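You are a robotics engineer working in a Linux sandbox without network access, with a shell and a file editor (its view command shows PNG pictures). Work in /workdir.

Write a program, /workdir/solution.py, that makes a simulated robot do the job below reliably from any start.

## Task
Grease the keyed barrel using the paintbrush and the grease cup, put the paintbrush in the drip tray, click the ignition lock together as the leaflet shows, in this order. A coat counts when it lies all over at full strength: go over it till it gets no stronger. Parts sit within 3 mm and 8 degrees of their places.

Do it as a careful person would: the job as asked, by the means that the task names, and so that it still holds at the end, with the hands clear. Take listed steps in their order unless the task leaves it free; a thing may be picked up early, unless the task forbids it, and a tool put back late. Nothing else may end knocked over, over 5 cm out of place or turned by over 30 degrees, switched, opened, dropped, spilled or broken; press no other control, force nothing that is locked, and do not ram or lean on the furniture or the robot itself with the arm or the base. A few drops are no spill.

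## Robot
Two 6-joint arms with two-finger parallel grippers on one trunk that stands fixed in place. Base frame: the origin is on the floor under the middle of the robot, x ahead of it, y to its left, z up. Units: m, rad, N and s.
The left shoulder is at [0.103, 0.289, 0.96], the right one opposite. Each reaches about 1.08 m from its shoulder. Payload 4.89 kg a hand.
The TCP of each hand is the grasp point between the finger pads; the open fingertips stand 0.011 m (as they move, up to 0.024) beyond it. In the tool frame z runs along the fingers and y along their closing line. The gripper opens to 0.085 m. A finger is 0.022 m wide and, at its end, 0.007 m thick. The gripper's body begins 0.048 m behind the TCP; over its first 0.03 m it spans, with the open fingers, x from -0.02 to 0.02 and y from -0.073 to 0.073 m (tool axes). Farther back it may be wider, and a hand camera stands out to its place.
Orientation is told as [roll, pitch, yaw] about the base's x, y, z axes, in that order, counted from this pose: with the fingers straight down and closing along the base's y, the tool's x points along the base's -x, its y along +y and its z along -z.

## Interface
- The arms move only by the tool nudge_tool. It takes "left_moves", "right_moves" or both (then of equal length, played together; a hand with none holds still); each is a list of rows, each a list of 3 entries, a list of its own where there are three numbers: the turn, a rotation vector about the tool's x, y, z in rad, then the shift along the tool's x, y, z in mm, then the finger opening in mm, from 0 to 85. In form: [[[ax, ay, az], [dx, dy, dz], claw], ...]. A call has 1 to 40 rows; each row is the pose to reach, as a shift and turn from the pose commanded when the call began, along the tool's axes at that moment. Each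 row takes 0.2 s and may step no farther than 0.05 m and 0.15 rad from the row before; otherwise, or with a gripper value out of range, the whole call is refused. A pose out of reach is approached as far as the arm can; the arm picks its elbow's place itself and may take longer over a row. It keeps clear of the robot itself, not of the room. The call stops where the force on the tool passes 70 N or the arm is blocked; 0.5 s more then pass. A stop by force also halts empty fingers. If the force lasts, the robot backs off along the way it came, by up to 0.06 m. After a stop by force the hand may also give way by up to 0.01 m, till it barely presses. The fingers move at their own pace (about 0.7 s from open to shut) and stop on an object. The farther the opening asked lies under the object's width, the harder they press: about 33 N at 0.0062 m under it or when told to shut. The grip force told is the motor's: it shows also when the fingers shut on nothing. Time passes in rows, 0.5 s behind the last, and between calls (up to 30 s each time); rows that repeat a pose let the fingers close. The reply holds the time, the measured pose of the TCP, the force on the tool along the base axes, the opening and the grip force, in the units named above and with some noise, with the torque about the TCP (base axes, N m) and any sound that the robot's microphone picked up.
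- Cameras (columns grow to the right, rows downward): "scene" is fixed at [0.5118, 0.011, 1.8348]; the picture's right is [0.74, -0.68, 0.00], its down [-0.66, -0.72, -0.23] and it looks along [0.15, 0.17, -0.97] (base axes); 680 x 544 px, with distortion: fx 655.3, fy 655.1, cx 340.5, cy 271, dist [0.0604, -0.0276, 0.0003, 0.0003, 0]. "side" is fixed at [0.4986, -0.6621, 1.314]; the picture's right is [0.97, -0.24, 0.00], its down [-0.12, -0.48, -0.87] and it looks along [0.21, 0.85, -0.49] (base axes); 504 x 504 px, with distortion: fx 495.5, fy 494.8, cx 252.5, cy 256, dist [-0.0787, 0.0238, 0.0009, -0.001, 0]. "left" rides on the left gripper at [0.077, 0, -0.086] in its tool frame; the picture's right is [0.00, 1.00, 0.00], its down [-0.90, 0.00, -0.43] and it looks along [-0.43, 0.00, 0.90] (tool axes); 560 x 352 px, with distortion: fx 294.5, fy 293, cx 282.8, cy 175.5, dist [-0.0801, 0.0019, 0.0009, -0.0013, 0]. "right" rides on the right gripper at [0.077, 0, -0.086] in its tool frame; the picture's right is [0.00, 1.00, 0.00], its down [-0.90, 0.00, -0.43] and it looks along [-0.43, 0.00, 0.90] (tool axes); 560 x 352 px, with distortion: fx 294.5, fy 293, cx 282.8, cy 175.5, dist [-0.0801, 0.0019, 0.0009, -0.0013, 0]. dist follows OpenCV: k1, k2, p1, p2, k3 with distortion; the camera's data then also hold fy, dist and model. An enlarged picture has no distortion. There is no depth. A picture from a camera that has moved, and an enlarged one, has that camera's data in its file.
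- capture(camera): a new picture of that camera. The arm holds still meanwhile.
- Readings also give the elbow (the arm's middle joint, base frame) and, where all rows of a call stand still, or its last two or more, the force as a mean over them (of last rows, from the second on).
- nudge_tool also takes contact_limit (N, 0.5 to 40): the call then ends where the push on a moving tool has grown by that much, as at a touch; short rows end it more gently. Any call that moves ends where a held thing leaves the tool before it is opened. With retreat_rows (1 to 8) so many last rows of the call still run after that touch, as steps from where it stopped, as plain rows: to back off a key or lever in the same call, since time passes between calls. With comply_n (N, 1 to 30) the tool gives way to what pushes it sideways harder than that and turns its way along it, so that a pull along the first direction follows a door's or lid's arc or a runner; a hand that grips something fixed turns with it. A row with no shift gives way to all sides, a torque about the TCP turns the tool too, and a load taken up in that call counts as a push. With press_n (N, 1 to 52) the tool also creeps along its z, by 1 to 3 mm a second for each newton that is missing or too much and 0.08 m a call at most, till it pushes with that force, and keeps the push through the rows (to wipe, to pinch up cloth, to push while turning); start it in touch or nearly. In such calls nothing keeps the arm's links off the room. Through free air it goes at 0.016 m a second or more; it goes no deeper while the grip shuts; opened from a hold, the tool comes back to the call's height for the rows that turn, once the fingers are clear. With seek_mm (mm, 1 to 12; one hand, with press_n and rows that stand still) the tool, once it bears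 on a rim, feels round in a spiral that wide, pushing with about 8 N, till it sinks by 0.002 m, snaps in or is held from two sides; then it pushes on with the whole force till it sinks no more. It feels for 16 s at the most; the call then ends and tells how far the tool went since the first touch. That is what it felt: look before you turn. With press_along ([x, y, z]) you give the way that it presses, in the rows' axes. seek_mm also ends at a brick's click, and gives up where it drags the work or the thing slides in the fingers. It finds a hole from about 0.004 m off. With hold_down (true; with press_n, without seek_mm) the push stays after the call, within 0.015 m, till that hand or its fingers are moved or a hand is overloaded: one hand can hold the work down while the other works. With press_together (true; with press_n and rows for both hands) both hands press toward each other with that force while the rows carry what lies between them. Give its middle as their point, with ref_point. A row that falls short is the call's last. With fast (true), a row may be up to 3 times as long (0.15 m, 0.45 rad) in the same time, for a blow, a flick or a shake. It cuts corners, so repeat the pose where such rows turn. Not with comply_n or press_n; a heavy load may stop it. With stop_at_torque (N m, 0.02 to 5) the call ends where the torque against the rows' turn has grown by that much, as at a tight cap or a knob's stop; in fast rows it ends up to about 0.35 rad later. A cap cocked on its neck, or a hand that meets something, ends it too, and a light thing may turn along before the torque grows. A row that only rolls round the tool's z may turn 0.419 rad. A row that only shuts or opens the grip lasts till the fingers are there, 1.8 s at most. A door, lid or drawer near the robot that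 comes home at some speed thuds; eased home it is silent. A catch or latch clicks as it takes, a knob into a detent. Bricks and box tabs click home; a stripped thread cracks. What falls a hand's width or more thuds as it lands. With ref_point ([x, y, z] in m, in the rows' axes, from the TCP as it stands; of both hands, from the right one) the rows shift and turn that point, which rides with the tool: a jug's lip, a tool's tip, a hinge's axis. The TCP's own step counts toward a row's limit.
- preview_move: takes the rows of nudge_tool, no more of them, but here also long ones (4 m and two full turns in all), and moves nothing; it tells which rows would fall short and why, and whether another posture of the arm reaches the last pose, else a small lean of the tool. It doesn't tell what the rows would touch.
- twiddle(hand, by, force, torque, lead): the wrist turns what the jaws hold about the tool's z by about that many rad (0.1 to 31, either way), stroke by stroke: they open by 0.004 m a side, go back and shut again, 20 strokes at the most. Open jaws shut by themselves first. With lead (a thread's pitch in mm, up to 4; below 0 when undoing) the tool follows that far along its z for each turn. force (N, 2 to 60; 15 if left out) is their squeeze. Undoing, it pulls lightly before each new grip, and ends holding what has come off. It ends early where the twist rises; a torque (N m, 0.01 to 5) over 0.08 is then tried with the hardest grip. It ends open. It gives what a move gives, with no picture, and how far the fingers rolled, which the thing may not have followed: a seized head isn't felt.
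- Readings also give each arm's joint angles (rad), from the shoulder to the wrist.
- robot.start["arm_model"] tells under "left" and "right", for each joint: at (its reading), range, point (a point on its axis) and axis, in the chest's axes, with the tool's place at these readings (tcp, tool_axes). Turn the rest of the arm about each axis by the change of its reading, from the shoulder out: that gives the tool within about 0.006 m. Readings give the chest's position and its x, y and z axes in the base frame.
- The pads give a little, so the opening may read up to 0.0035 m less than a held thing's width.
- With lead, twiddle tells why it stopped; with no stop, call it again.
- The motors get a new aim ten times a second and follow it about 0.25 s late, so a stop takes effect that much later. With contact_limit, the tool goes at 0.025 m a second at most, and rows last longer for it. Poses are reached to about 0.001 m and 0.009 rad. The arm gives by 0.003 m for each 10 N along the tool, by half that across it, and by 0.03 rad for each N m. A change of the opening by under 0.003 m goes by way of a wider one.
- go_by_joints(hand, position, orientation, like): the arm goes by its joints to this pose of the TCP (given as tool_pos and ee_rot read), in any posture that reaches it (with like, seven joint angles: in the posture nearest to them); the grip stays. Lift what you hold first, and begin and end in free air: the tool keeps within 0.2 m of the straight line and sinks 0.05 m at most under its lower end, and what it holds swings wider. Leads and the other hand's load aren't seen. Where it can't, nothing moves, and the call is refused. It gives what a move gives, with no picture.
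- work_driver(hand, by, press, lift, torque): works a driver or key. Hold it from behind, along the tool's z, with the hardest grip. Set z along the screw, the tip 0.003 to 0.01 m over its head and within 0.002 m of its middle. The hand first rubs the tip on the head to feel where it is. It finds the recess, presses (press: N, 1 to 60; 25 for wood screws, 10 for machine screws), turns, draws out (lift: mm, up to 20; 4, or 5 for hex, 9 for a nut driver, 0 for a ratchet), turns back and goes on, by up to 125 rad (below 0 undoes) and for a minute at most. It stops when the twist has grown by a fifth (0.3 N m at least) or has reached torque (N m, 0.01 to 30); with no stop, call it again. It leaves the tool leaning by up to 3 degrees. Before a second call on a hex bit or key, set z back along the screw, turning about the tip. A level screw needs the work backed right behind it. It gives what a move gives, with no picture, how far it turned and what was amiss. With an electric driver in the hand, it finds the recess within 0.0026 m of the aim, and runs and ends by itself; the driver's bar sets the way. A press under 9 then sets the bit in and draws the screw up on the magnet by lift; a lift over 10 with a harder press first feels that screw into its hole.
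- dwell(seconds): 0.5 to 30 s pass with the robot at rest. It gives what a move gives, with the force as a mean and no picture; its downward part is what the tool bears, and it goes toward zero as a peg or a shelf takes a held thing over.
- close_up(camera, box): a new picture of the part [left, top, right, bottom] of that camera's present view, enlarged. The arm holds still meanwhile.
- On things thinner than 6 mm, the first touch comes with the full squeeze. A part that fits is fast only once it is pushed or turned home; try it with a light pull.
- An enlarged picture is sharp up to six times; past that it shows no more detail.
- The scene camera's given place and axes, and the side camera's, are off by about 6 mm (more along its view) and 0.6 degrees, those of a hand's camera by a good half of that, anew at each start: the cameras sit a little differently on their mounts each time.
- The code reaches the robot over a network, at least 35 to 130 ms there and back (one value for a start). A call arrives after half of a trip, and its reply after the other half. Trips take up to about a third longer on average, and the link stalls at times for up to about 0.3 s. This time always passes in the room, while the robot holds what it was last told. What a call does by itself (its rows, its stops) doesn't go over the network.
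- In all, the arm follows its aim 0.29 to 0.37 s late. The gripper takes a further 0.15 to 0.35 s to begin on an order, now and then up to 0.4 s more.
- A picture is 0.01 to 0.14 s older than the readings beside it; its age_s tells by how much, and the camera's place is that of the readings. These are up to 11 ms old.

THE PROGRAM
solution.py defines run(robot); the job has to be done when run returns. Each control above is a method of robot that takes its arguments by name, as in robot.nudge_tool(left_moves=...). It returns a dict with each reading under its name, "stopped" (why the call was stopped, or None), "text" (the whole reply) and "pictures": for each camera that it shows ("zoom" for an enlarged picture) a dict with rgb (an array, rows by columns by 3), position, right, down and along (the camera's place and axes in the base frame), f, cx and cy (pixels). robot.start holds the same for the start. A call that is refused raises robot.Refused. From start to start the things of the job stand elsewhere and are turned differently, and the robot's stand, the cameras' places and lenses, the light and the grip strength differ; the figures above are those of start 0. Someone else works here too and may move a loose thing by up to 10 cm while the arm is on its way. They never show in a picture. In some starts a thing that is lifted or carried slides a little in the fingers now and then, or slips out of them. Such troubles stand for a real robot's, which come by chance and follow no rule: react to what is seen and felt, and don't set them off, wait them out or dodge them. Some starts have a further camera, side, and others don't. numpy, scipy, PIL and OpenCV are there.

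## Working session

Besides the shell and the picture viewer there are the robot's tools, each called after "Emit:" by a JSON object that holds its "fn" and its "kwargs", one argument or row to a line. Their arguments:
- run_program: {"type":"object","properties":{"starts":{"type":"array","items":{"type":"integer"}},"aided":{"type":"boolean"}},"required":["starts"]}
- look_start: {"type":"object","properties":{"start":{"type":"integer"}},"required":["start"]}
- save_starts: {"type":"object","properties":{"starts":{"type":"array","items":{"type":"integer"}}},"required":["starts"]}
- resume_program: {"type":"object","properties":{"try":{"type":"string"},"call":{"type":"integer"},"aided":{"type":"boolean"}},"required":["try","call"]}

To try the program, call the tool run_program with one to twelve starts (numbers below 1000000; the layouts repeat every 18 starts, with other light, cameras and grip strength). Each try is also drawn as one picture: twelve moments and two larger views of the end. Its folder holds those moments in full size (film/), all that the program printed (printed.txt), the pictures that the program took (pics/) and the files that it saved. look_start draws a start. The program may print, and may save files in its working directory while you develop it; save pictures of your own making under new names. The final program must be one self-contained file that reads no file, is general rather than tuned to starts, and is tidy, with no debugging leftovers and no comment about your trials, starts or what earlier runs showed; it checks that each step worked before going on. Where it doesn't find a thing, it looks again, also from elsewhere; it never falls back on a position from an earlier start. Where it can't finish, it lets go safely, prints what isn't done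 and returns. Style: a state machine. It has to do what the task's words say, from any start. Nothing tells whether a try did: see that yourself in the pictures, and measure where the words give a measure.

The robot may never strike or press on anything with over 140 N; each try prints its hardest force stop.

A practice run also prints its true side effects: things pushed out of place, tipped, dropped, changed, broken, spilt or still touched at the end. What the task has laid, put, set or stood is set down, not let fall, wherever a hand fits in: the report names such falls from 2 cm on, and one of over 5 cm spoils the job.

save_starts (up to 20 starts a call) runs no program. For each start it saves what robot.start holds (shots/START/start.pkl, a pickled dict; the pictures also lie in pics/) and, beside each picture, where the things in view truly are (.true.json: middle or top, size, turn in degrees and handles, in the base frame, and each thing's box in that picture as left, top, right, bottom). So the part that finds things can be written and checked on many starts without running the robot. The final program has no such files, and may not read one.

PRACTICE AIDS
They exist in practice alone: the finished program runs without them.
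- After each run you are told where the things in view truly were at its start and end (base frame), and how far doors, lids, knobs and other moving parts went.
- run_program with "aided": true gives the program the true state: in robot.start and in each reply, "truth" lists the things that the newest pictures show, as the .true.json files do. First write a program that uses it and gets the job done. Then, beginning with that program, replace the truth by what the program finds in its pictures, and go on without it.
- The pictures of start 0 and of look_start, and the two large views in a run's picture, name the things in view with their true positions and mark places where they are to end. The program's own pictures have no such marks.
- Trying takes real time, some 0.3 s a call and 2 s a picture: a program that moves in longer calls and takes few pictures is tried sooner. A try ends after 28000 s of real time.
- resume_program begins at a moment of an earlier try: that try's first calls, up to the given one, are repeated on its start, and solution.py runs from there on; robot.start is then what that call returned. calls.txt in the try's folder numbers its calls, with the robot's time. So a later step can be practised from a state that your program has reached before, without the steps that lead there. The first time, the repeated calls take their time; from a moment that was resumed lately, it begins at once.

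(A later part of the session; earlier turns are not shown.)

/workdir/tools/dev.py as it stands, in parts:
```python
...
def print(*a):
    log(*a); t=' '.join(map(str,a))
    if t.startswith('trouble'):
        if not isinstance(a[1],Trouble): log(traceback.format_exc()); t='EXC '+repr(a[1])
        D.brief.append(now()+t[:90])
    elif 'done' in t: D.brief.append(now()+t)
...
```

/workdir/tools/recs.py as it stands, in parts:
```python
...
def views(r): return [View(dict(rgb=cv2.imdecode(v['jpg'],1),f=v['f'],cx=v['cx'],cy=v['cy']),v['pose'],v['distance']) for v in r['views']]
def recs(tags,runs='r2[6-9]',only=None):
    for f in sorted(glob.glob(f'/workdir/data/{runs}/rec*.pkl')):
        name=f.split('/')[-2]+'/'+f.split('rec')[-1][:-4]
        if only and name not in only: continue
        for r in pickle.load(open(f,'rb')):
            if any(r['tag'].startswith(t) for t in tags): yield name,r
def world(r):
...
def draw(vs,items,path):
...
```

```bash
cd /workdir; cat src/75_painter.py src/80_job.py; cat tools/dev.py; cat tools/recs.py
```

```text
# ---------------------------------------------------------------- greasing

BARREL_RADIUS = 6.5
GREASE_LEVEL = 38.0
WAFERS = 22.5 * DEG         # the two rows of wafers lie this far round from the flats of the key
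STROKE_HEIGHTS = (9.5, 9.5, 9.5, 12, 14.5, 17, 19.5, 22, 24, 26, 26, 26)
STROKE = DEG * np.array([-27, -27, -13, 8, 28, 42, 42])
STEEP = 72 * DEG
COATED, NO_STRONGER = 0.25, 0.06


class Painter:
    """The left hand rolls the barrel to and fro while the right one holds the loaded brush against it."""

    def __init__(self, rig, bench, pilot, eyes):
        self.holder, self.worker = rig.left, rig.right
        self.bench, self.pilot, self.eyes = bench, pilot, eyes
        self.spot = None        # where the brush meets the barrel's axis
        self.rounds = []        # the strength of the coat after each round

    @property
    def heading(self):
        return self.holder.heading(self.spot) + 52 * DEG

    def barrel_hand(self, side, roll=0.0, height=18.0):
        """The holder's pose that has this side's row of wafers, at this height, towards the brush."""
        barrel = frame(self.spot - height * UP, spin(self.heading + side * np.pi / 2 - WAFERS + roll))
        return barrel @ inverse(self.holder.load.seat)

    def brush_hand(self, tip, heading, steep=0.0):
        """The worker's pose that has the brush's tip at this point."""
        seat, axes = self.worker.load.seat, hand_axes(heading)
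        axes = swing(axes @ seat[:3, 2], math.sin(steep) * UP - math.cos(steep) * level(heading)) @ axes
        return frame(tip - axes @ seat[:3, 3], axes)

    def before(self, gap):
        return self.brush_hand(self.spot - (BARREL_RADIUS + gap) * level(self.heading), self.heading)

    def lookout(self):
        """The worker's pose from which its camera sees the barrel past the brush."""
        axes = self.before(0)[:3, :3]
        return frame(self.spot - axes @ (-100, 90, 130), axes)

    def choose_spot(self):
        """Low over free ground, where both hands can reach and have room."""
        grounds = self.bench.free_spots(self.bench.barrel, 8) + [self.bench.at(-80, 20)]
        for self.spot in (ground + height * UP for height in (62, 100) for ground in grounds):
            stands = [(self.holder, self.barrel_hand(side, roll, max(STROKE_HEIGHTS)))
                      for side in (1, -1) for roll in STROKE]
            stands += [(self.worker, pose) for pose in (self.before(0), self.before(60), self.lookout())]
            if all(arm.reaches(pose) and self.pilot.clearance(arm, [pose]) > 8 for arm, pose in stands):
                return
        raise Trouble("there is no room to grease the barrel")

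    def dip(self):
        cup, worker = self.bench.cup, self.worker
        heading = worker.heading(cup.middle) + 120 * DEG
        self.pilot.go(worker, self.brush_hand(carry(cup.pose, (0, 0, 85)) + 105 * level(heading), heading, STEEP))
        self.eyes.confirm(worker, cup, 15)
        surface = self.brush_hand(carry(cup.pose, (0, 0, GREASE_LEVEL)), heading, STEEP)
        self.pilot.go(worker, shifted(surface, 32 * UP))
        touched = worker.feel(shifted(surface, 8 * UP), 2, step=4.0) or worker.feel(shifted(surface, -12 * UP), 1.5, 1.0)
        depth = surface[2, 3] - worker.pose[2, 3]
        worker.move(shifted(worker.aim, (32 + depth) * UP), step=10.0)
        if not touched or depth < -10:
            raise Trouble("the brush did not reach the grease")
        self.pilot.go(worker, self.before(60))

    def check_hold(self, views):
        self.eyes.measure(self.holder, views)
        if angle_between(self.holder.load.seat[:3, 2], -UP) > 10 * DEG:
            raise Trouble("the barrel has swung in the fingers")

    def brush_on(self, side):
        holder, worker = self.holder, self.worker
        self.pilot.go(holder, self.barrel_hand(side))
        worker.move(self.before(15), self.before(15))
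        views = self.eyes.views(self.spot - 20 * level(self.heading), 45)
        self.eyes.measure(worker, views, 8)
        self.check_hold(views)
        holder.move(self.barrel_hand(side, STROKE[0], STROKE_HEIGHTS[0]))
        worker.move(self.before(4))
        worker.settle(self.before(4))
        worker.press(level(self.heading), 1, rows=10, hold_down=True)
        advance = (worker.pose - self.before(0))[:3, 3] @ level(self.heading)
        if advance < 6:
            holder.play([self.barrel_hand(side, roll, height) for count, height in enumerate(STROKE_HEIGHTS)
                         for roll in STROKE[::(-1) ** count][2:]], fast=True)
        worker.aim = worker.pose
        worker.move(self.before(60))
        if advance >= 6:
            raise Trouble("the brush missed the barrel")

    def strength(self, side):
        """How much more amber than the bare metal the coat is, piece by piece over one row of wafers."""
        holder, worker = self.holder, self.worker
        self.pilot.go(worker, self.lookout())
        facing = wrap(bearing(self.spot - carry(worker.pose, worker.camera.mount[:3, 3])) - self.heading)
        self.pilot.go(holder, self.barrel_hand(side, facing))
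        self.check_hold(self.eyes.views(self.spot + 8 * UP, 36))
        view = worker.camera.look(self.spot, 18)

        def amber(angle, half):
            across, along = np.meshgrid(np.linspace(-half, half, 16), np.linspace(7.6, 26.2, 90))
            points = np.dstack([np.full_like(along, BARREL_RADIUS + 0.2), across, along]) @ spin(angle).T
            rgb = view.colours(carry(holder.carried, points)).reshape(6, 15, 2, 8, 3).mean(axis=(1, 3))
            return (rgb[..., 0] - rgb[..., 2]) / (rgb.mean(axis=-1) + 1)

        row = side * np.pi / 2 + WAFERS
        return amber(row, 2.8) - np.median(amber(row - 58 * DEG, 1.0))

    def finished(self):
        """Whether the coat is all over and the last round has made it no stronger; a long job ends on its mean."""
        if len(self.rounds) < 2:
            return False
        before, after = np.sort(self.rounds[-2:], axis=1)
        if len(self.rounds) < 6:
            return after.min() > COATED and np.max(after - before) < NO_STRONGER
        return np.median(after[0]) > COATED and np.mean(after - before) < NO_STRONGER / 3

    def coat(self):
        """One round: fresh grease, both rows of wafers, and a look at each."""
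        sides = (1, -1)[::(-1) ** len(self.rounds)]
        self.choose_spot()
        self.pilot.go(self.holder, self.barrel_hand(sides[0]))
        self.dip()
        for side in sides:
            self.brush_on(side)
        self.rounds.append([self.strength(side) for side in sides[::-1]])
        if len(self.rounds) > 8:
            raise Trouble("the coat does not come to full strength")


# ---------------------------------------------------------------- the job

class State(Enum):
    ORIENT = auto()
    SURVEY = auto()
    TAKE_BARREL = auto()
    TAKE_BRUSH = auto()
    GREASE = auto()
    STOW_BRUSH = auto()
    STAND_BARREL = auto()
    FIT_PART = auto()
    RECOVER = auto()
    GIVE_UP = auto()
    DONE = auto()


class Job:
    """The state machine: each state is a method that returns the next state."""
    MOST_TROUBLES = 25

    def __init__(self, robot):
        self.rig, self.bench = Rig(robot), Bench()
        self.pilot, self.planner = Pilot(self.rig, self.bench), Planner(self.rig, self.bench)
        self.eyes = Eyes(self.rig, self.bench, self.pilot)
        self.hands = Hands(self.rig, self.bench, self.pilot, self.eyes, self.planner)
        self.painter = Painter(self.rig, self.bench, self.pilot, self.eyes)
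        self.oriented, self.greased, self.troubles = False, False, 0

    def run(self):
        state = State.ORIENT
        while state is not State.DONE:
            print(f"{self.rig.readings['time']:5.0f} s  {state.name}")
            try:
                state = getattr(self, state.name.lower())()
            except Exception as trouble:
                print("trouble:", trouble)
                self.troubles += 1
                state = State.RECOVER if self.troubles <= self.MOST_TROUBLES else State.GIVE_UP
        print("not done: " + "; ".join(self.undone()) if self.undone() else "the job is done")

    def undone(self):
        steps = [("greasing the barrel", self.greased), ("the brush in the drip tray", self.bench.brush_in_tray())]
        steps += [(f"fitting the {part.name}", self.bench.holds(part)) for part in self.bench.parts]
        return [step for step, done in steps if not done]

    def orient(self):
        for arm in self.rig.arms:
            arm.move(arm.rest)
        self.eyes.find_station()
        seen = []
        for arm in self.rig.arms:
            self.bench.nest = self.eyes.calibrate(arm)
            seen.append(self.bench.nest)
        self.bench.nest = nudged(seen[0], difference(seen[1], seen[0]) / 2)
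        self.oriented = True
        return State.SURVEY

    def survey(self):
        self.eyes.survey()
        self.bench.fitted = list(itertools.takewhile(lambda p: p.clicked or self.bench.seated(p), self.bench.fitted))
        if not self.greased:
            return State.TAKE_BARREL
        if not self.bench.brush_in_tray():
            return State.TAKE_BRUSH
        return State.DONE if self.bench.fitted == self.bench.parts else State.FIT_PART

    def take_barrel(self):
        self.hands.free(self.bench.brush, self.planner.to_paint)
        self.hands.take(self.bench.barrel, self.planner.to_hold)
        return State.TAKE_BRUSH

    def take_brush(self):
        self.hands.take(self.bench.brush, self.planner.to_tray if self.greased else self.planner.to_paint)
        return State.STOW_BRUSH if self.greased else State.GREASE

    def grease(self):
        self.painter.coat()
        self.greased = self.painter.finished()
        return State.STOW_BRUSH if self.greased else State.GREASE

    def stow_brush(self):
        arm = self.rig.holder_of(self.bench.brush)
        goal = self.planner.goal_for(arm, self.planner.tray_goals())
        self.pilot.go(arm, shifted(goal @ inverse(arm.load.seat), 60 * UP))
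        self.eyes.confirm(arm, self.bench.tray, 12)
        self.hands.put(arm, self.planner.goal_for(arm, self.planner.tray_goals()))
        return State.STAND_BARREL

    def stand_barrel(self):
        arm = self.rig.holder_of(self.bench.barrel)
        if arm:
            self.hands.put(arm, self.planner.goal_for(arm, self.planner.standing_goals(self.bench.barrel)))
        return State.SURVEY

    def fit_part(self):
        part = self.bench.parts[len(self.bench.fitted)]
        if not part.clicked and not self.bench.seated(part, 3.0 if part.snaps else 1.8):
            plan = self.hands.take(part, self.planner.to_seat)
            self.hands.insert(plan.arm, plan.goal)
        if part.snaps and not part.clicked and self.bench.seated(part, 3.0):
            self.hands.thumb(part)
        if not part.clicked and not self.bench.seated(part, 0.8 if part.snaps else 1.8):
            raise Trouble(f"the {part.name} does not sit right")
        self.bench.fitted.append(part)
        return State.SURVEY

    def recover(self):
        if not self.oriented:
            return State.ORIENT
        self.hands.empty()
        return State.SURVEY

    def give_up(self):
        if self.oriented:
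            with suppress(Exception):
                self.hands.empty()
            for arm, step in itertools.product(self.rig.arms, (self.hands.lower, self.pilot.make_way)):
                with suppress(Exception):
                    step(arm)
        return State.DONE


def run(robot):
    Job(robot).run()

# ======== dev layer
import re,time as _t,traceback,pickle,builtins
np.set_printoptions(precision=1,suppress=True,linewidth=200)
class D: truth={}; handled={}; rec=[]; job=None; n=0; t0=_t.process_time(); f=open('log.txt','w'); brief=[]
def now(): return f"{D.job.rig.readings['time']:6.1f} #{D.n:<4d}" if D.job else ''
def log(*a): builtins.print(now(),*a,file=D.f,flush=True)
def print(*a):
    log(*a); t=' '.join(map(str,a))
    if t.startswith('trouble'):
        if not isinstance(a[1],Trouble): log(traceback.format_exc()); t='EXC '+repr(a[1])
        D.brief.append(now()+t[:90])
    elif 'done' in t: D.brief.append(now()+t)
_call=Rig.call
def call(s,name,**kw):
    if s.readings['time']>globals().get('LIMIT',2300): raise KeyboardInterrupt
    r=_call(s,name,**kw); D.n+=1
    for t in r.get('truth') or []:
        o=D.truth.get(t['name']); D.truth[t['name']]=t; k=lambda t:1000*np.array(t.get('centre') or t['top'])
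        if o and norm((k(o)-k(t))[:2])>3 and not any(a.load and a.load.thing.name==t['name'] for a in s.arms) and D.n-D.handled.get(t['name'],-99)>8: log('    MOVED',t['name'],k(o),k(t),o.get('yaw'),t.get('yaw'),t.get('tilt'))
    D.handled.update({a.load.thing.name:D.n for a in s.arms if a.load})
    extra=[l for l in r['text'].split('\n') if l and not re.match(r'(left_|right_|chest|time|truth|picture|left joints|right joints)',l)]
    if name!='close_up' and (r['stopped'] or extra): log('    ~',[e[:110] for e in extra])
    return r
Rig.call=call
def rel(p): return p-D.job.bench.nest[:3,3]
def pd(T): return f"{rel(T[:3,3])} t{tilt_of(T)/DEG:.0f} y{bearing(T[:3,0])/DEG:.0f}"
def err(th,T):
    t=D.truth.get(th.name)
    if not t or 'centre' not in t: return ''
    return f"| err{carry(T,th.shape.middle)-1000*np.array(t['centre'])} Tt{t.get('tilt')} Ty{t.get('yaw')}"
def snap(tag,views,items,**more):
    D.rec.append(dict(n=D.n,tag=tag,pose=items[0][1],truth=dict(D.truth),nest=D.job.bench.nest,arms=[(a.pose,a.opening) for a in D.job.rig.arms],known={t.name:t.pose for t in D.job.bench.things},**more,
        views=[dict(jpg=cv2.imencode('.jpg',v.rgb.astype(np.uint8),[1,95])[1],pose=v.pose,f=v.f,cx=v.centre[0],cy=v.centre[1],distance=v.distance) for v in views]))
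    ims=[]
    for v in views:
        im=cv2.resize(v.rgb.astype(np.uint8),None,fx=1.25,fy=1.25,interpolation=cv2.INTER_CUBIC)
        for (sh,T,sc),col in zip(items,((255,0,0),(0,255,0),(0,255,255))):
            for u in (v.project(v.edges(sh,T,sc)[0])+.5)*1.25-.5: cv2.circle(im,(int(u[0]*8),int(u[1]*8)),7,col,-1,cv2.LINE_AA,3)
        ims.append(cv2.resize(im,(700,438)))
    cv2.imwrite(f'v{D.n:04d}_{tag}.jpg',np.hstack(ims)[...,::-1],[1,80])
def hook(cls,name,after=None,before=None):
    f=getattr(cls,name); static=isinstance(cls.__dict__[name],staticmethod)
    def g(*a,**k):
        if before: before(*a,**k)
        r=f(*a,**k)
        if after: after(r,*a,**k)
        return r
    setattr(cls,name,staticmethod(g) if static else g)
_S=Sighting.__init__
def S(s,shape,pose,views,screens,doubt=0.0): _S(s,shape,pose,views,screens,doubt); s.a=(shape,views,screens)
Sighting.__init__=S
_polish=polish
def polish(*a): D.seen=_polish(*a); D.seens=(getattr(D,'seens',[])+[D.seen])[-2:]; return D.seen
def a_inspect(r,s,th,g): log('  inspect',th.name,pd(r.pose),f's{r.score:.2f} raw{D.seen.score:.2f} guess{rel(carry(g,th.shape.middle))}',err(th,r.pose)); snap('ins_'+th.name[-4:].strip(),r.a[1],[(th.shape,r.pose,r.a[2])],guess=g)
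hook(Eyes,'inspect',a_inspect)
_refine=Eyes.refine
def refine(s,th,views,*a,**k):
    p=th.pose
    try: _refine(s,th,views,*a,**k)
    finally:
        b=D.seen; d=difference(b.pose,p)
        log('  refine',th.name,pd(b.pose),f's{b.score:.2f} d{d[:3]}{d[3:]/DEG}',err(th,b.pose)); snap('ref_'+th.name[-4:].strip(),views,[(th.shape,b.pose,b.a[2])],guess=p)
Eyes.refine=refine
_weigh=Eyes.weigh_up
def weigh(s,arm,views,*a,**k):
    p=arm.load.seat; th=arm.load.thing; g=arm.carried
    if not views: log('  weigh: no views'); return False
    try: return _weigh(s,arm,views,*a,**k)
    finally:
        b=min(D.seens,key=lambda x:np.abs(x.pose-arm.carried).sum()); d=difference(inverse(arm.pose)@b.pose,p)
        log('  weigh',th.name,pd(b.pose),f's{b.score:.2f} v{len(views)} tool d{d[:3]}{d[3:]/DEG}',err(th,b.pose)); snap('wei_'+th.name[-4:].strip(),views,[(th.shape,b.pose,b.a[2])],guess=g,side=arm.side)
Eyes.weigh_up=weigh
hook(Eyes,'calibrate',lambda r,s,arm:log('  cal',arm.side,r[:3,3],f'{bearing(r[:3,0])/DEG:.2f}',(r[:3,3]-1000*np.array(D.truth['paintbrush']['centre'])-[124.95,76.9,-25]) if 'paintbrush' in D.truth else ''))
def b_grip(s,th,p):
    h=inverse(th.pose)@p.grasp; log('  grip',th.name,p.arm.side,f'c{p.cost:.1f} w{p.grip.width} a{angle_between(h[:3,2],-UP)/DEG:.0f} z{carry(h,[0,0,tip_length(p.grip.width)])[2]:.0f} lean{angle_between(p.grasp[:3,2],-UP)/DEG:.0f} goal',pd(p.goal))
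hook(Hands,'grip',lambda r,s,th,p:log(f'  gripped w={p.arm.opening:.1f} f={float(p.arm.reading("gripper_force")):.0f}'),b_grip)
def foot(arm): return f"{pd(arm.carried) if arm.load else rel(arm.pose[:3,3])} F{arm.reading('ft_force')}"
hook(Arm,'feel',lambda r,arm,goal,*a,**k:log('   feel',arm.side,'touched' if r else 'free',foot(arm),'left',goal[:3,3]-arm.pose[:3,3]) if r or arm.load else None)
hook(Arm,'press',lambda r,arm,way,f,*a,**k:log('   press',f,k,foot(arm)))
hook(Hands,'line_up',lambda r,s,arm,goal,lift:log('   lined up',pd(arm.carried),'goal',pd(goal)))
_search=View.search
def search(s,shape,pose,radius,*a,**k):
    r=_search(s,shape,pose,radius,*a,**k)
    if radius==3 and 'likeness' in k: D.scores.append(round(r[1],2))
    return r
View.search=search
D.scores=[]
def a_survey(r,s):
    if D.scores: log('  scores',D.scores)
    D.scores=[]
hook(Eyes,'survey',a_survey)
def a_over(v,s):
    cv2.imwrite(f'v{D.n:04d}_over.jpg',v.rgb.astype(np.uint8)[...,::-1],[1,92]); D.rec.append(dict(n=D.n,tag='over',truth=dict(D.truth),nest=s.bench.nest,known={t.name:t.pose for t in s.bench.things},views=[dict(jpg=cv2.imencode('.jpg',v.rgb.astype(np.uint8),[1,95])[1],pose=v.pose,f=v.f,cx=v.centre[0],cy=v.centre[1],distance=v.distance)]))
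hook(Eyes,'overview',a_over)
_look=Camera.look
def look(s,*a): D.view=_look(s,*a); return D.view
Camera.look=look
def a_strength(r,s,side): log('  strength',side,np.round(100*r).astype(int).T.tolist()); snap(f'coat{side}',[D.view],[(Shape([Block((6.6,6.7),(-2.8,2.8),(7.6,26.2),0.01,axis=0)]),s.holder.carried@frame(R=spin(side*np.pi/2+WAFERS)),())],barrel=s.holder.carried)
hook(Painter,'strength',a_strength)
hook(Arm,'ease',lambda r,arm:log('   eased',foot(arm)))
hook(Hands,'withdraw',None,lambda s,arm,w:log('   let go',arm.side,f'w={arm.opening:.1f}'))
hook(Painter,'choose_spot',lambda r,s:log('  spot',rel(s.spot)))
hook(Pilot,'make_way',None,lambda s,arm:log('   make way',arm.side) if arm.load else None)
def run(robot):
    D.truth={t['name']:t for t in robot.start.get('truth') or []}
    job=D.job=Job(robot); job.MOST_TROUBLES=globals().get('TROUBLES',12)
    try:
        if 'setup' in globals(): setup(job)
        job.run()
    except KeyboardInterrupt: D.brief.append('TIME LIMIT')
    except Exception: log(traceback.format_exc()); D.brief.append('CRASH')
    pickle.dump(D.rec,open('rec.pkl','wb'))
    builtins.print('\n'.join(D.brief),f'cpu {_t.process_time()-D.t0:.0f}s calls {D.n}')
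import sys,pickle,glob,time,types
for _f in sorted(glob.glob('/workdir/src/*.py')): exec(compile(open(_f).read(),_f,'exec'))
np.set_printoptions(precision=1,suppress=True,linewidth=200)
def views(r): return [View(dict(rgb=cv2.imdecode(v['jpg'],1),f=v['f'],cx=v['cx'],cy=v['cy']),v['pose'],v['distance']) for v in r['views']]
def recs(tags,runs='r2[6-9]',only=None):
    for f in sorted(glob.glob(f'/workdir/data/{runs}/rec*.pkl')):
        name=f.split('/')[-2]+'/'+f.split('rec')[-1][:-4]
        if only and name not in only: continue
        for r in pickle.load(open(f,'rb')):
            if any(r['tag'].startswith(t) for t in tags): yield name,r
def world(r):
    b=Bench(); b.nest=r['nest']
    for t in b.things: t.pose=r['known'][t.name]
    for p in b.parts:
        if b.seated(p): b.fitted.append(p)
        else: break
    arms=[types.SimpleNamespace(pose=p,opening=o,load=None) for p,o in r.get('arms',[])]
    th=next((t for t in b.things if t.name[-4:].strip()==r['tag'][4:]),None)
    return b,Eyes(types.SimpleNamespace(arms=arms),b,None),th
def terr(r,th,T):
    t=r['truth'].get(th.name)
    return carry(T,th.shape.middle)-1000*np.array(t['centre']) if t and 'centre' in t else np.full(3,np.nan)
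def draw(vs,items,path):
    ims=[]
    for v in vs:
        im=cv2.resize(v.rgb.astype(np.uint8),None,fx=1.25,fy=1.25,interpolation=cv2.INTER_CUBIC)
        for (sh,T,sc),col in zip(items,((255,0,0),(0,255,0),(0,255,255))):
            for u in (v.project(v.edges(sh,T,sc)[0])+.5)*1.25-.5: cv2.circle(im,(int(u[0]*8),int(u[1]*8)),7,col,-1,cv2.LINE_AA,3)
        ims.append(cv2.resize(im,(700,438)))
    im=np.hstack(ims)[...,::-1]
    if path: cv2.imwrite(path,im)
    return im
```

```bash
cd /workdir; cat tmp/t53.py; cat tmp/t52.py; cat tmp/t50.py; cat tools/ed.py; cat tools/lg.sh; ls data/r28 data/r27 data/r26; ls runs | tail -15
```

```text
exec(open('/workdir/tools/recs.py').read())
import os
seat0=None; rows=[]; ims=[]
for name,r in recs(['ref_rush','wei_rush'],runs='r2[78]'):
    if r['tag']=='ref_rush': seat0=None; continue
    b,E,th=world(r); vs=views(r); hand=r['arms'][1][0]
    if seat0 is None: seat0=inverse(hand)@r['guess']
    class A:
        pose=hand; opening=r['arms'][1][1]; load=Load(th,seat0.copy(),HANDLE)
        @property
        def carried(s): return s.pose@s.load.seat
    a=A(); E.rig.arms[1]=a; g=a.carried
    scores=[]; _p=polish
    def pol(*x):
        s=_p(*x); scores.append(round(s.score,2)); return s
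    globals()['polish']=pol; ok=E.weigh_up(a,vs,8); globals()['polish']=_p
    T=a.carried; d=T[:3,3]-g[:3,3]; ax=g[:3,2]; lat=unit(cross(UP,ax))
    rows.append([d@ax,d@lat,d[2],terr(r,th,T)@ax,terr(r,th,T)@lat,terr(r,th,T)[2],terr(r,th,g)@ax,terr(r,th,g)@lat,terr(r,th,g)[2]])
    print(name,r['n'],ok,scores,np.array(rows[-1]),flush=True)
    if len(rows)%9==1: ims.append(draw(vs,[(BRUSH,T,E.screens(T[:3,3],th))],None))
R=np.array(rows); print(R.mean(0),R.std(0)); cv2.imwrite('tmp/m.jpg',np.vstack(ims[:4]))
exec(open('/workdir/tools/recs.py').read())
for name,r in recs(['ref_tray']):
    b,E,th=world(r); vs=views(r); g=r['guess']; sc=E.screens(th.middle,th)+[(NEST,b.nest)]
    s0=Sighting(TRAY,g,vs,sc); T=fit(TRAY,g,vs,stiffness(1,0.002,0.005,0.3),FINE,sc); s1=Sighting(TRAY,T,vs,sc)
    offs=[]
    for off in ((20,0,0),(-25,10,0),(0,40,0),(0,-50,0),(10,70,0)):
        G=shifted(g,off); offs.append(Sighting(TRAY,fit(TRAY,G,vs,stiffness(1,0.002,0.005,0.3),FINE,sc),vs,sc).score)
    print(name,r['n'],f's0 {s0.score:.2f} s1 {s1.score:.2f}',terr(r,th,g),terr(r,th,T),np.round(100*np.array(offs)))
# random drops: can the planner get the thing back?
import sys; sys.path.insert(0,'/workdir/tools')
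from lib import *
class Rb:
    def __init__(s,st): s.start=st
def desc(p,th):
    if p is None: return 'NONE'
    h=inverse(th.pose)@p.grasp; tips=carry(h,[0,0,tip_length(p.grip.width)])
    return f"{p.arm.side[0]} c{p.cost:.1f} w{p.grip.width:.0f} a{angle_between(h[:3,2],-UP)/DEG:.0f} z{tips[2]:.0f} s{angle_between(p.grasp[:3,2],-UP)/DEG:.0f} g{tilt_of(p.goal)/DEG:.0f}"
def drop(th,mid,heading,roll,tilt):
    best=None
    for pitch in np.arange(-30,31,2)*DEG:
        A=spin(heading)@turn([0,tilt+pitch,0])@spin(roll)
        T=b.rested(th,th.placed(np.r_[mid[:2],b.nest[2,3]+25],A),UP); z=carry(T,th.shape.body.mean(0))[2]
        if best is None or z<best[0]: best=(z,T)
    return best[1]
def lie(th,mid,heading): return drop(th,mid,heading,np.pi/2+rng.uniform(-25,25)*DEG if th is b.barrel else (rng.choice([-1,1])*np.pi/2 if th.period>4 else rng.uniform(-.4,.4)),LYING)
def solve_(th,planner):
    global line
    for k in range(5):
        p=planner(th)
        if p: line+=desc(p,th); return p
        o,p=P.clearing(th,planner); line+=f'[{o.name[-4:]} '+desc(p,o)+'] '
        if p is None: return
        o.pose=p.goal
        if o is b.brush: continue
        if tilt_of(p.goal)<.6: o.pose=b.rested(o,frame(p.goal[:3,3],swing(p.goal[:3,2],UP)@p.goal[:3,:3]),UP)
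        else: o.pose=lie(o,o.middle,bearing(p.goal[:3,2]))
    line+=' LOOP'
k=int(sys.argv[1]); how=sys.argv[2]; n=int(sys.argv[3])
for i in map(int,sys.argv[4:]):
  for rep in range(n):
    rng=np.random.default_rng(100*i+rep)
    d=pickle.load(open(f'data/d{i}.pkl','rb')); rig=Rig(Rb(d['start'])); b=Bench(); b.nest=frame(true_nest(d)); P=Planner(rig,b)
    for th,p in zip(b.things,pickle.load(open(f'data/scan{i}.pkl','rb'))): th.pose=p
    for th,p in zip(b.parts,pickle.load(open(f'data/close{i}.pkl','rb'))): th.pose=shifted(p,UP*.4)
    b.brush.pose=b.nest@BRUSH_ON_REST; t0=time.time(); th=b.parts[k]; home=th.middle
    if k<5:
        b.brush.pose=b.brush.placed(carry(b.tray.pose,(0,0,8.4)),b.tray.pose[:3,:3]@turn([LYING,0,0]))
        for q in b.parts[:k]: q.pose=b.nest@frame(q.seat*UP); b.fitted.append(q)
    th.last_seen,th.pose=th.pose,None
    for _ in range(50):
        at=b.free_spots(th)[0] if k==5 else home+(b.at(0,0)-home)*rng.uniform(0,1)
        at=at+rng.normal(0,22,3)
        T=lie(th,at,rng.uniform(0,7)) if how=='lie' else drop(th,at,rng.uniform(0,7),rng.uniform(0,7),INVERTED if how=='inv' else 0.0)
        if gaps(carry(T,th.points),[(o.shape,o.pose) for o in b.loose(th)]).min()>0 and carry(T,th.points)[:,2].min()<b.nest[2,3]+12: break
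    th.pose=T; line=f'{i:2d}.{rep} {(th.middle-b.nest[:3,3]).round()} h{bearing(T[:3,2])/DEG:.0f} t{tilt_of(T)/DEG:.0f} '
    solve_(th,P.to_hold if k==5 else P.to_seat)
    print(line,f'{time.time()-t0:.0f}s',flush=True)
def sub(f,a,b,n=1):
    f='/workdir/'+f; s=open(f).read(); assert s.count(a)>=1,(f,a); assert n==0 or s.count(a)==n,(f,a,s.count(a)); open(f,'w').write(s.replace(a,b))
def between(f,a,b,new):
    f='/workdir/'+f; s=open(f).read(); i=s.index(a); j=s.index(b,i) if b else len(s); open(f,'w').write(s[:i]+new+s[j:])
#!/bin/bash
# lg.sh file from to
awk -v a=$2 -v b=$3 '{n=substr($2,2)+0} n>=a && n<=b' $1 | grep -v "scores\|lined up\|stopped in row.*changed by\|eased" | cut -c1-${4:-190}
data/r26:
log13.txt
log4.txt
log5.txt
rec13.pkl
rec4.pkl
rec5.pkl

data/r27:
log0.txt
log1.txt
log11.txt
log13.txt
log15.txt
log16.txt
log3.txt
log5.txt
rec0.pkl
rec1.pkl
rec11.pkl
rec13.pkl
rec15.pkl
rec16.pkl
rec3.pkl
rec5.pkl

data/r28:
log20.txt
log23.txt
log24.txt
log25.txt
log26.txt
log27.txt
log28.txt
log29.txt
log30.txt
log31.txt
log32.txt
log35.txt
rec20.pkl
rec23.pkl
rec24.pkl
rec25.pkl
rec26.pkl
rec27.pkl
rec28.pkl
rec29.pkl
rec30.pkl
rec31.pkl
rec32.pkl
rec35.pkl
027_start16
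027_start3
027_start5
028_start20
028_start23
028_start24
028_start25
028_start26
028_start27
028_start28
028_start29
028_start30
028_start31
028_start32
028_start35
```

```bash
cd /workdir; export OMP_NUM_THREADS=1; cat > tmp/t54.py <<'E'
exec(open('/workdir/tools/recs.py').read())
ims=[]
for k,(name,r) in enumerate(recs(['wei_rush'],runs='r28')):
    if k%7==0 and len(ims)<6:
        b,E,th=world(r); vs=views(r)
        ims.append(draw(vs,[],None)); print(name,r['n'],len(vs))
w=max(i.shape[1] for i in ims)
cv2.imwrite('tmp/m.jpg',np.vstack([np.pad(i,((0,0),(0,w-i.shape[1]),(0,0))) for i in ims[:4]]))
E
python3 tmp/t54.py
```

```text
r28/20 90 2
r28/23 310 2
r28/24 179 2
r28/24 537 2
r28/25 99 2
r28/27 91 2
```

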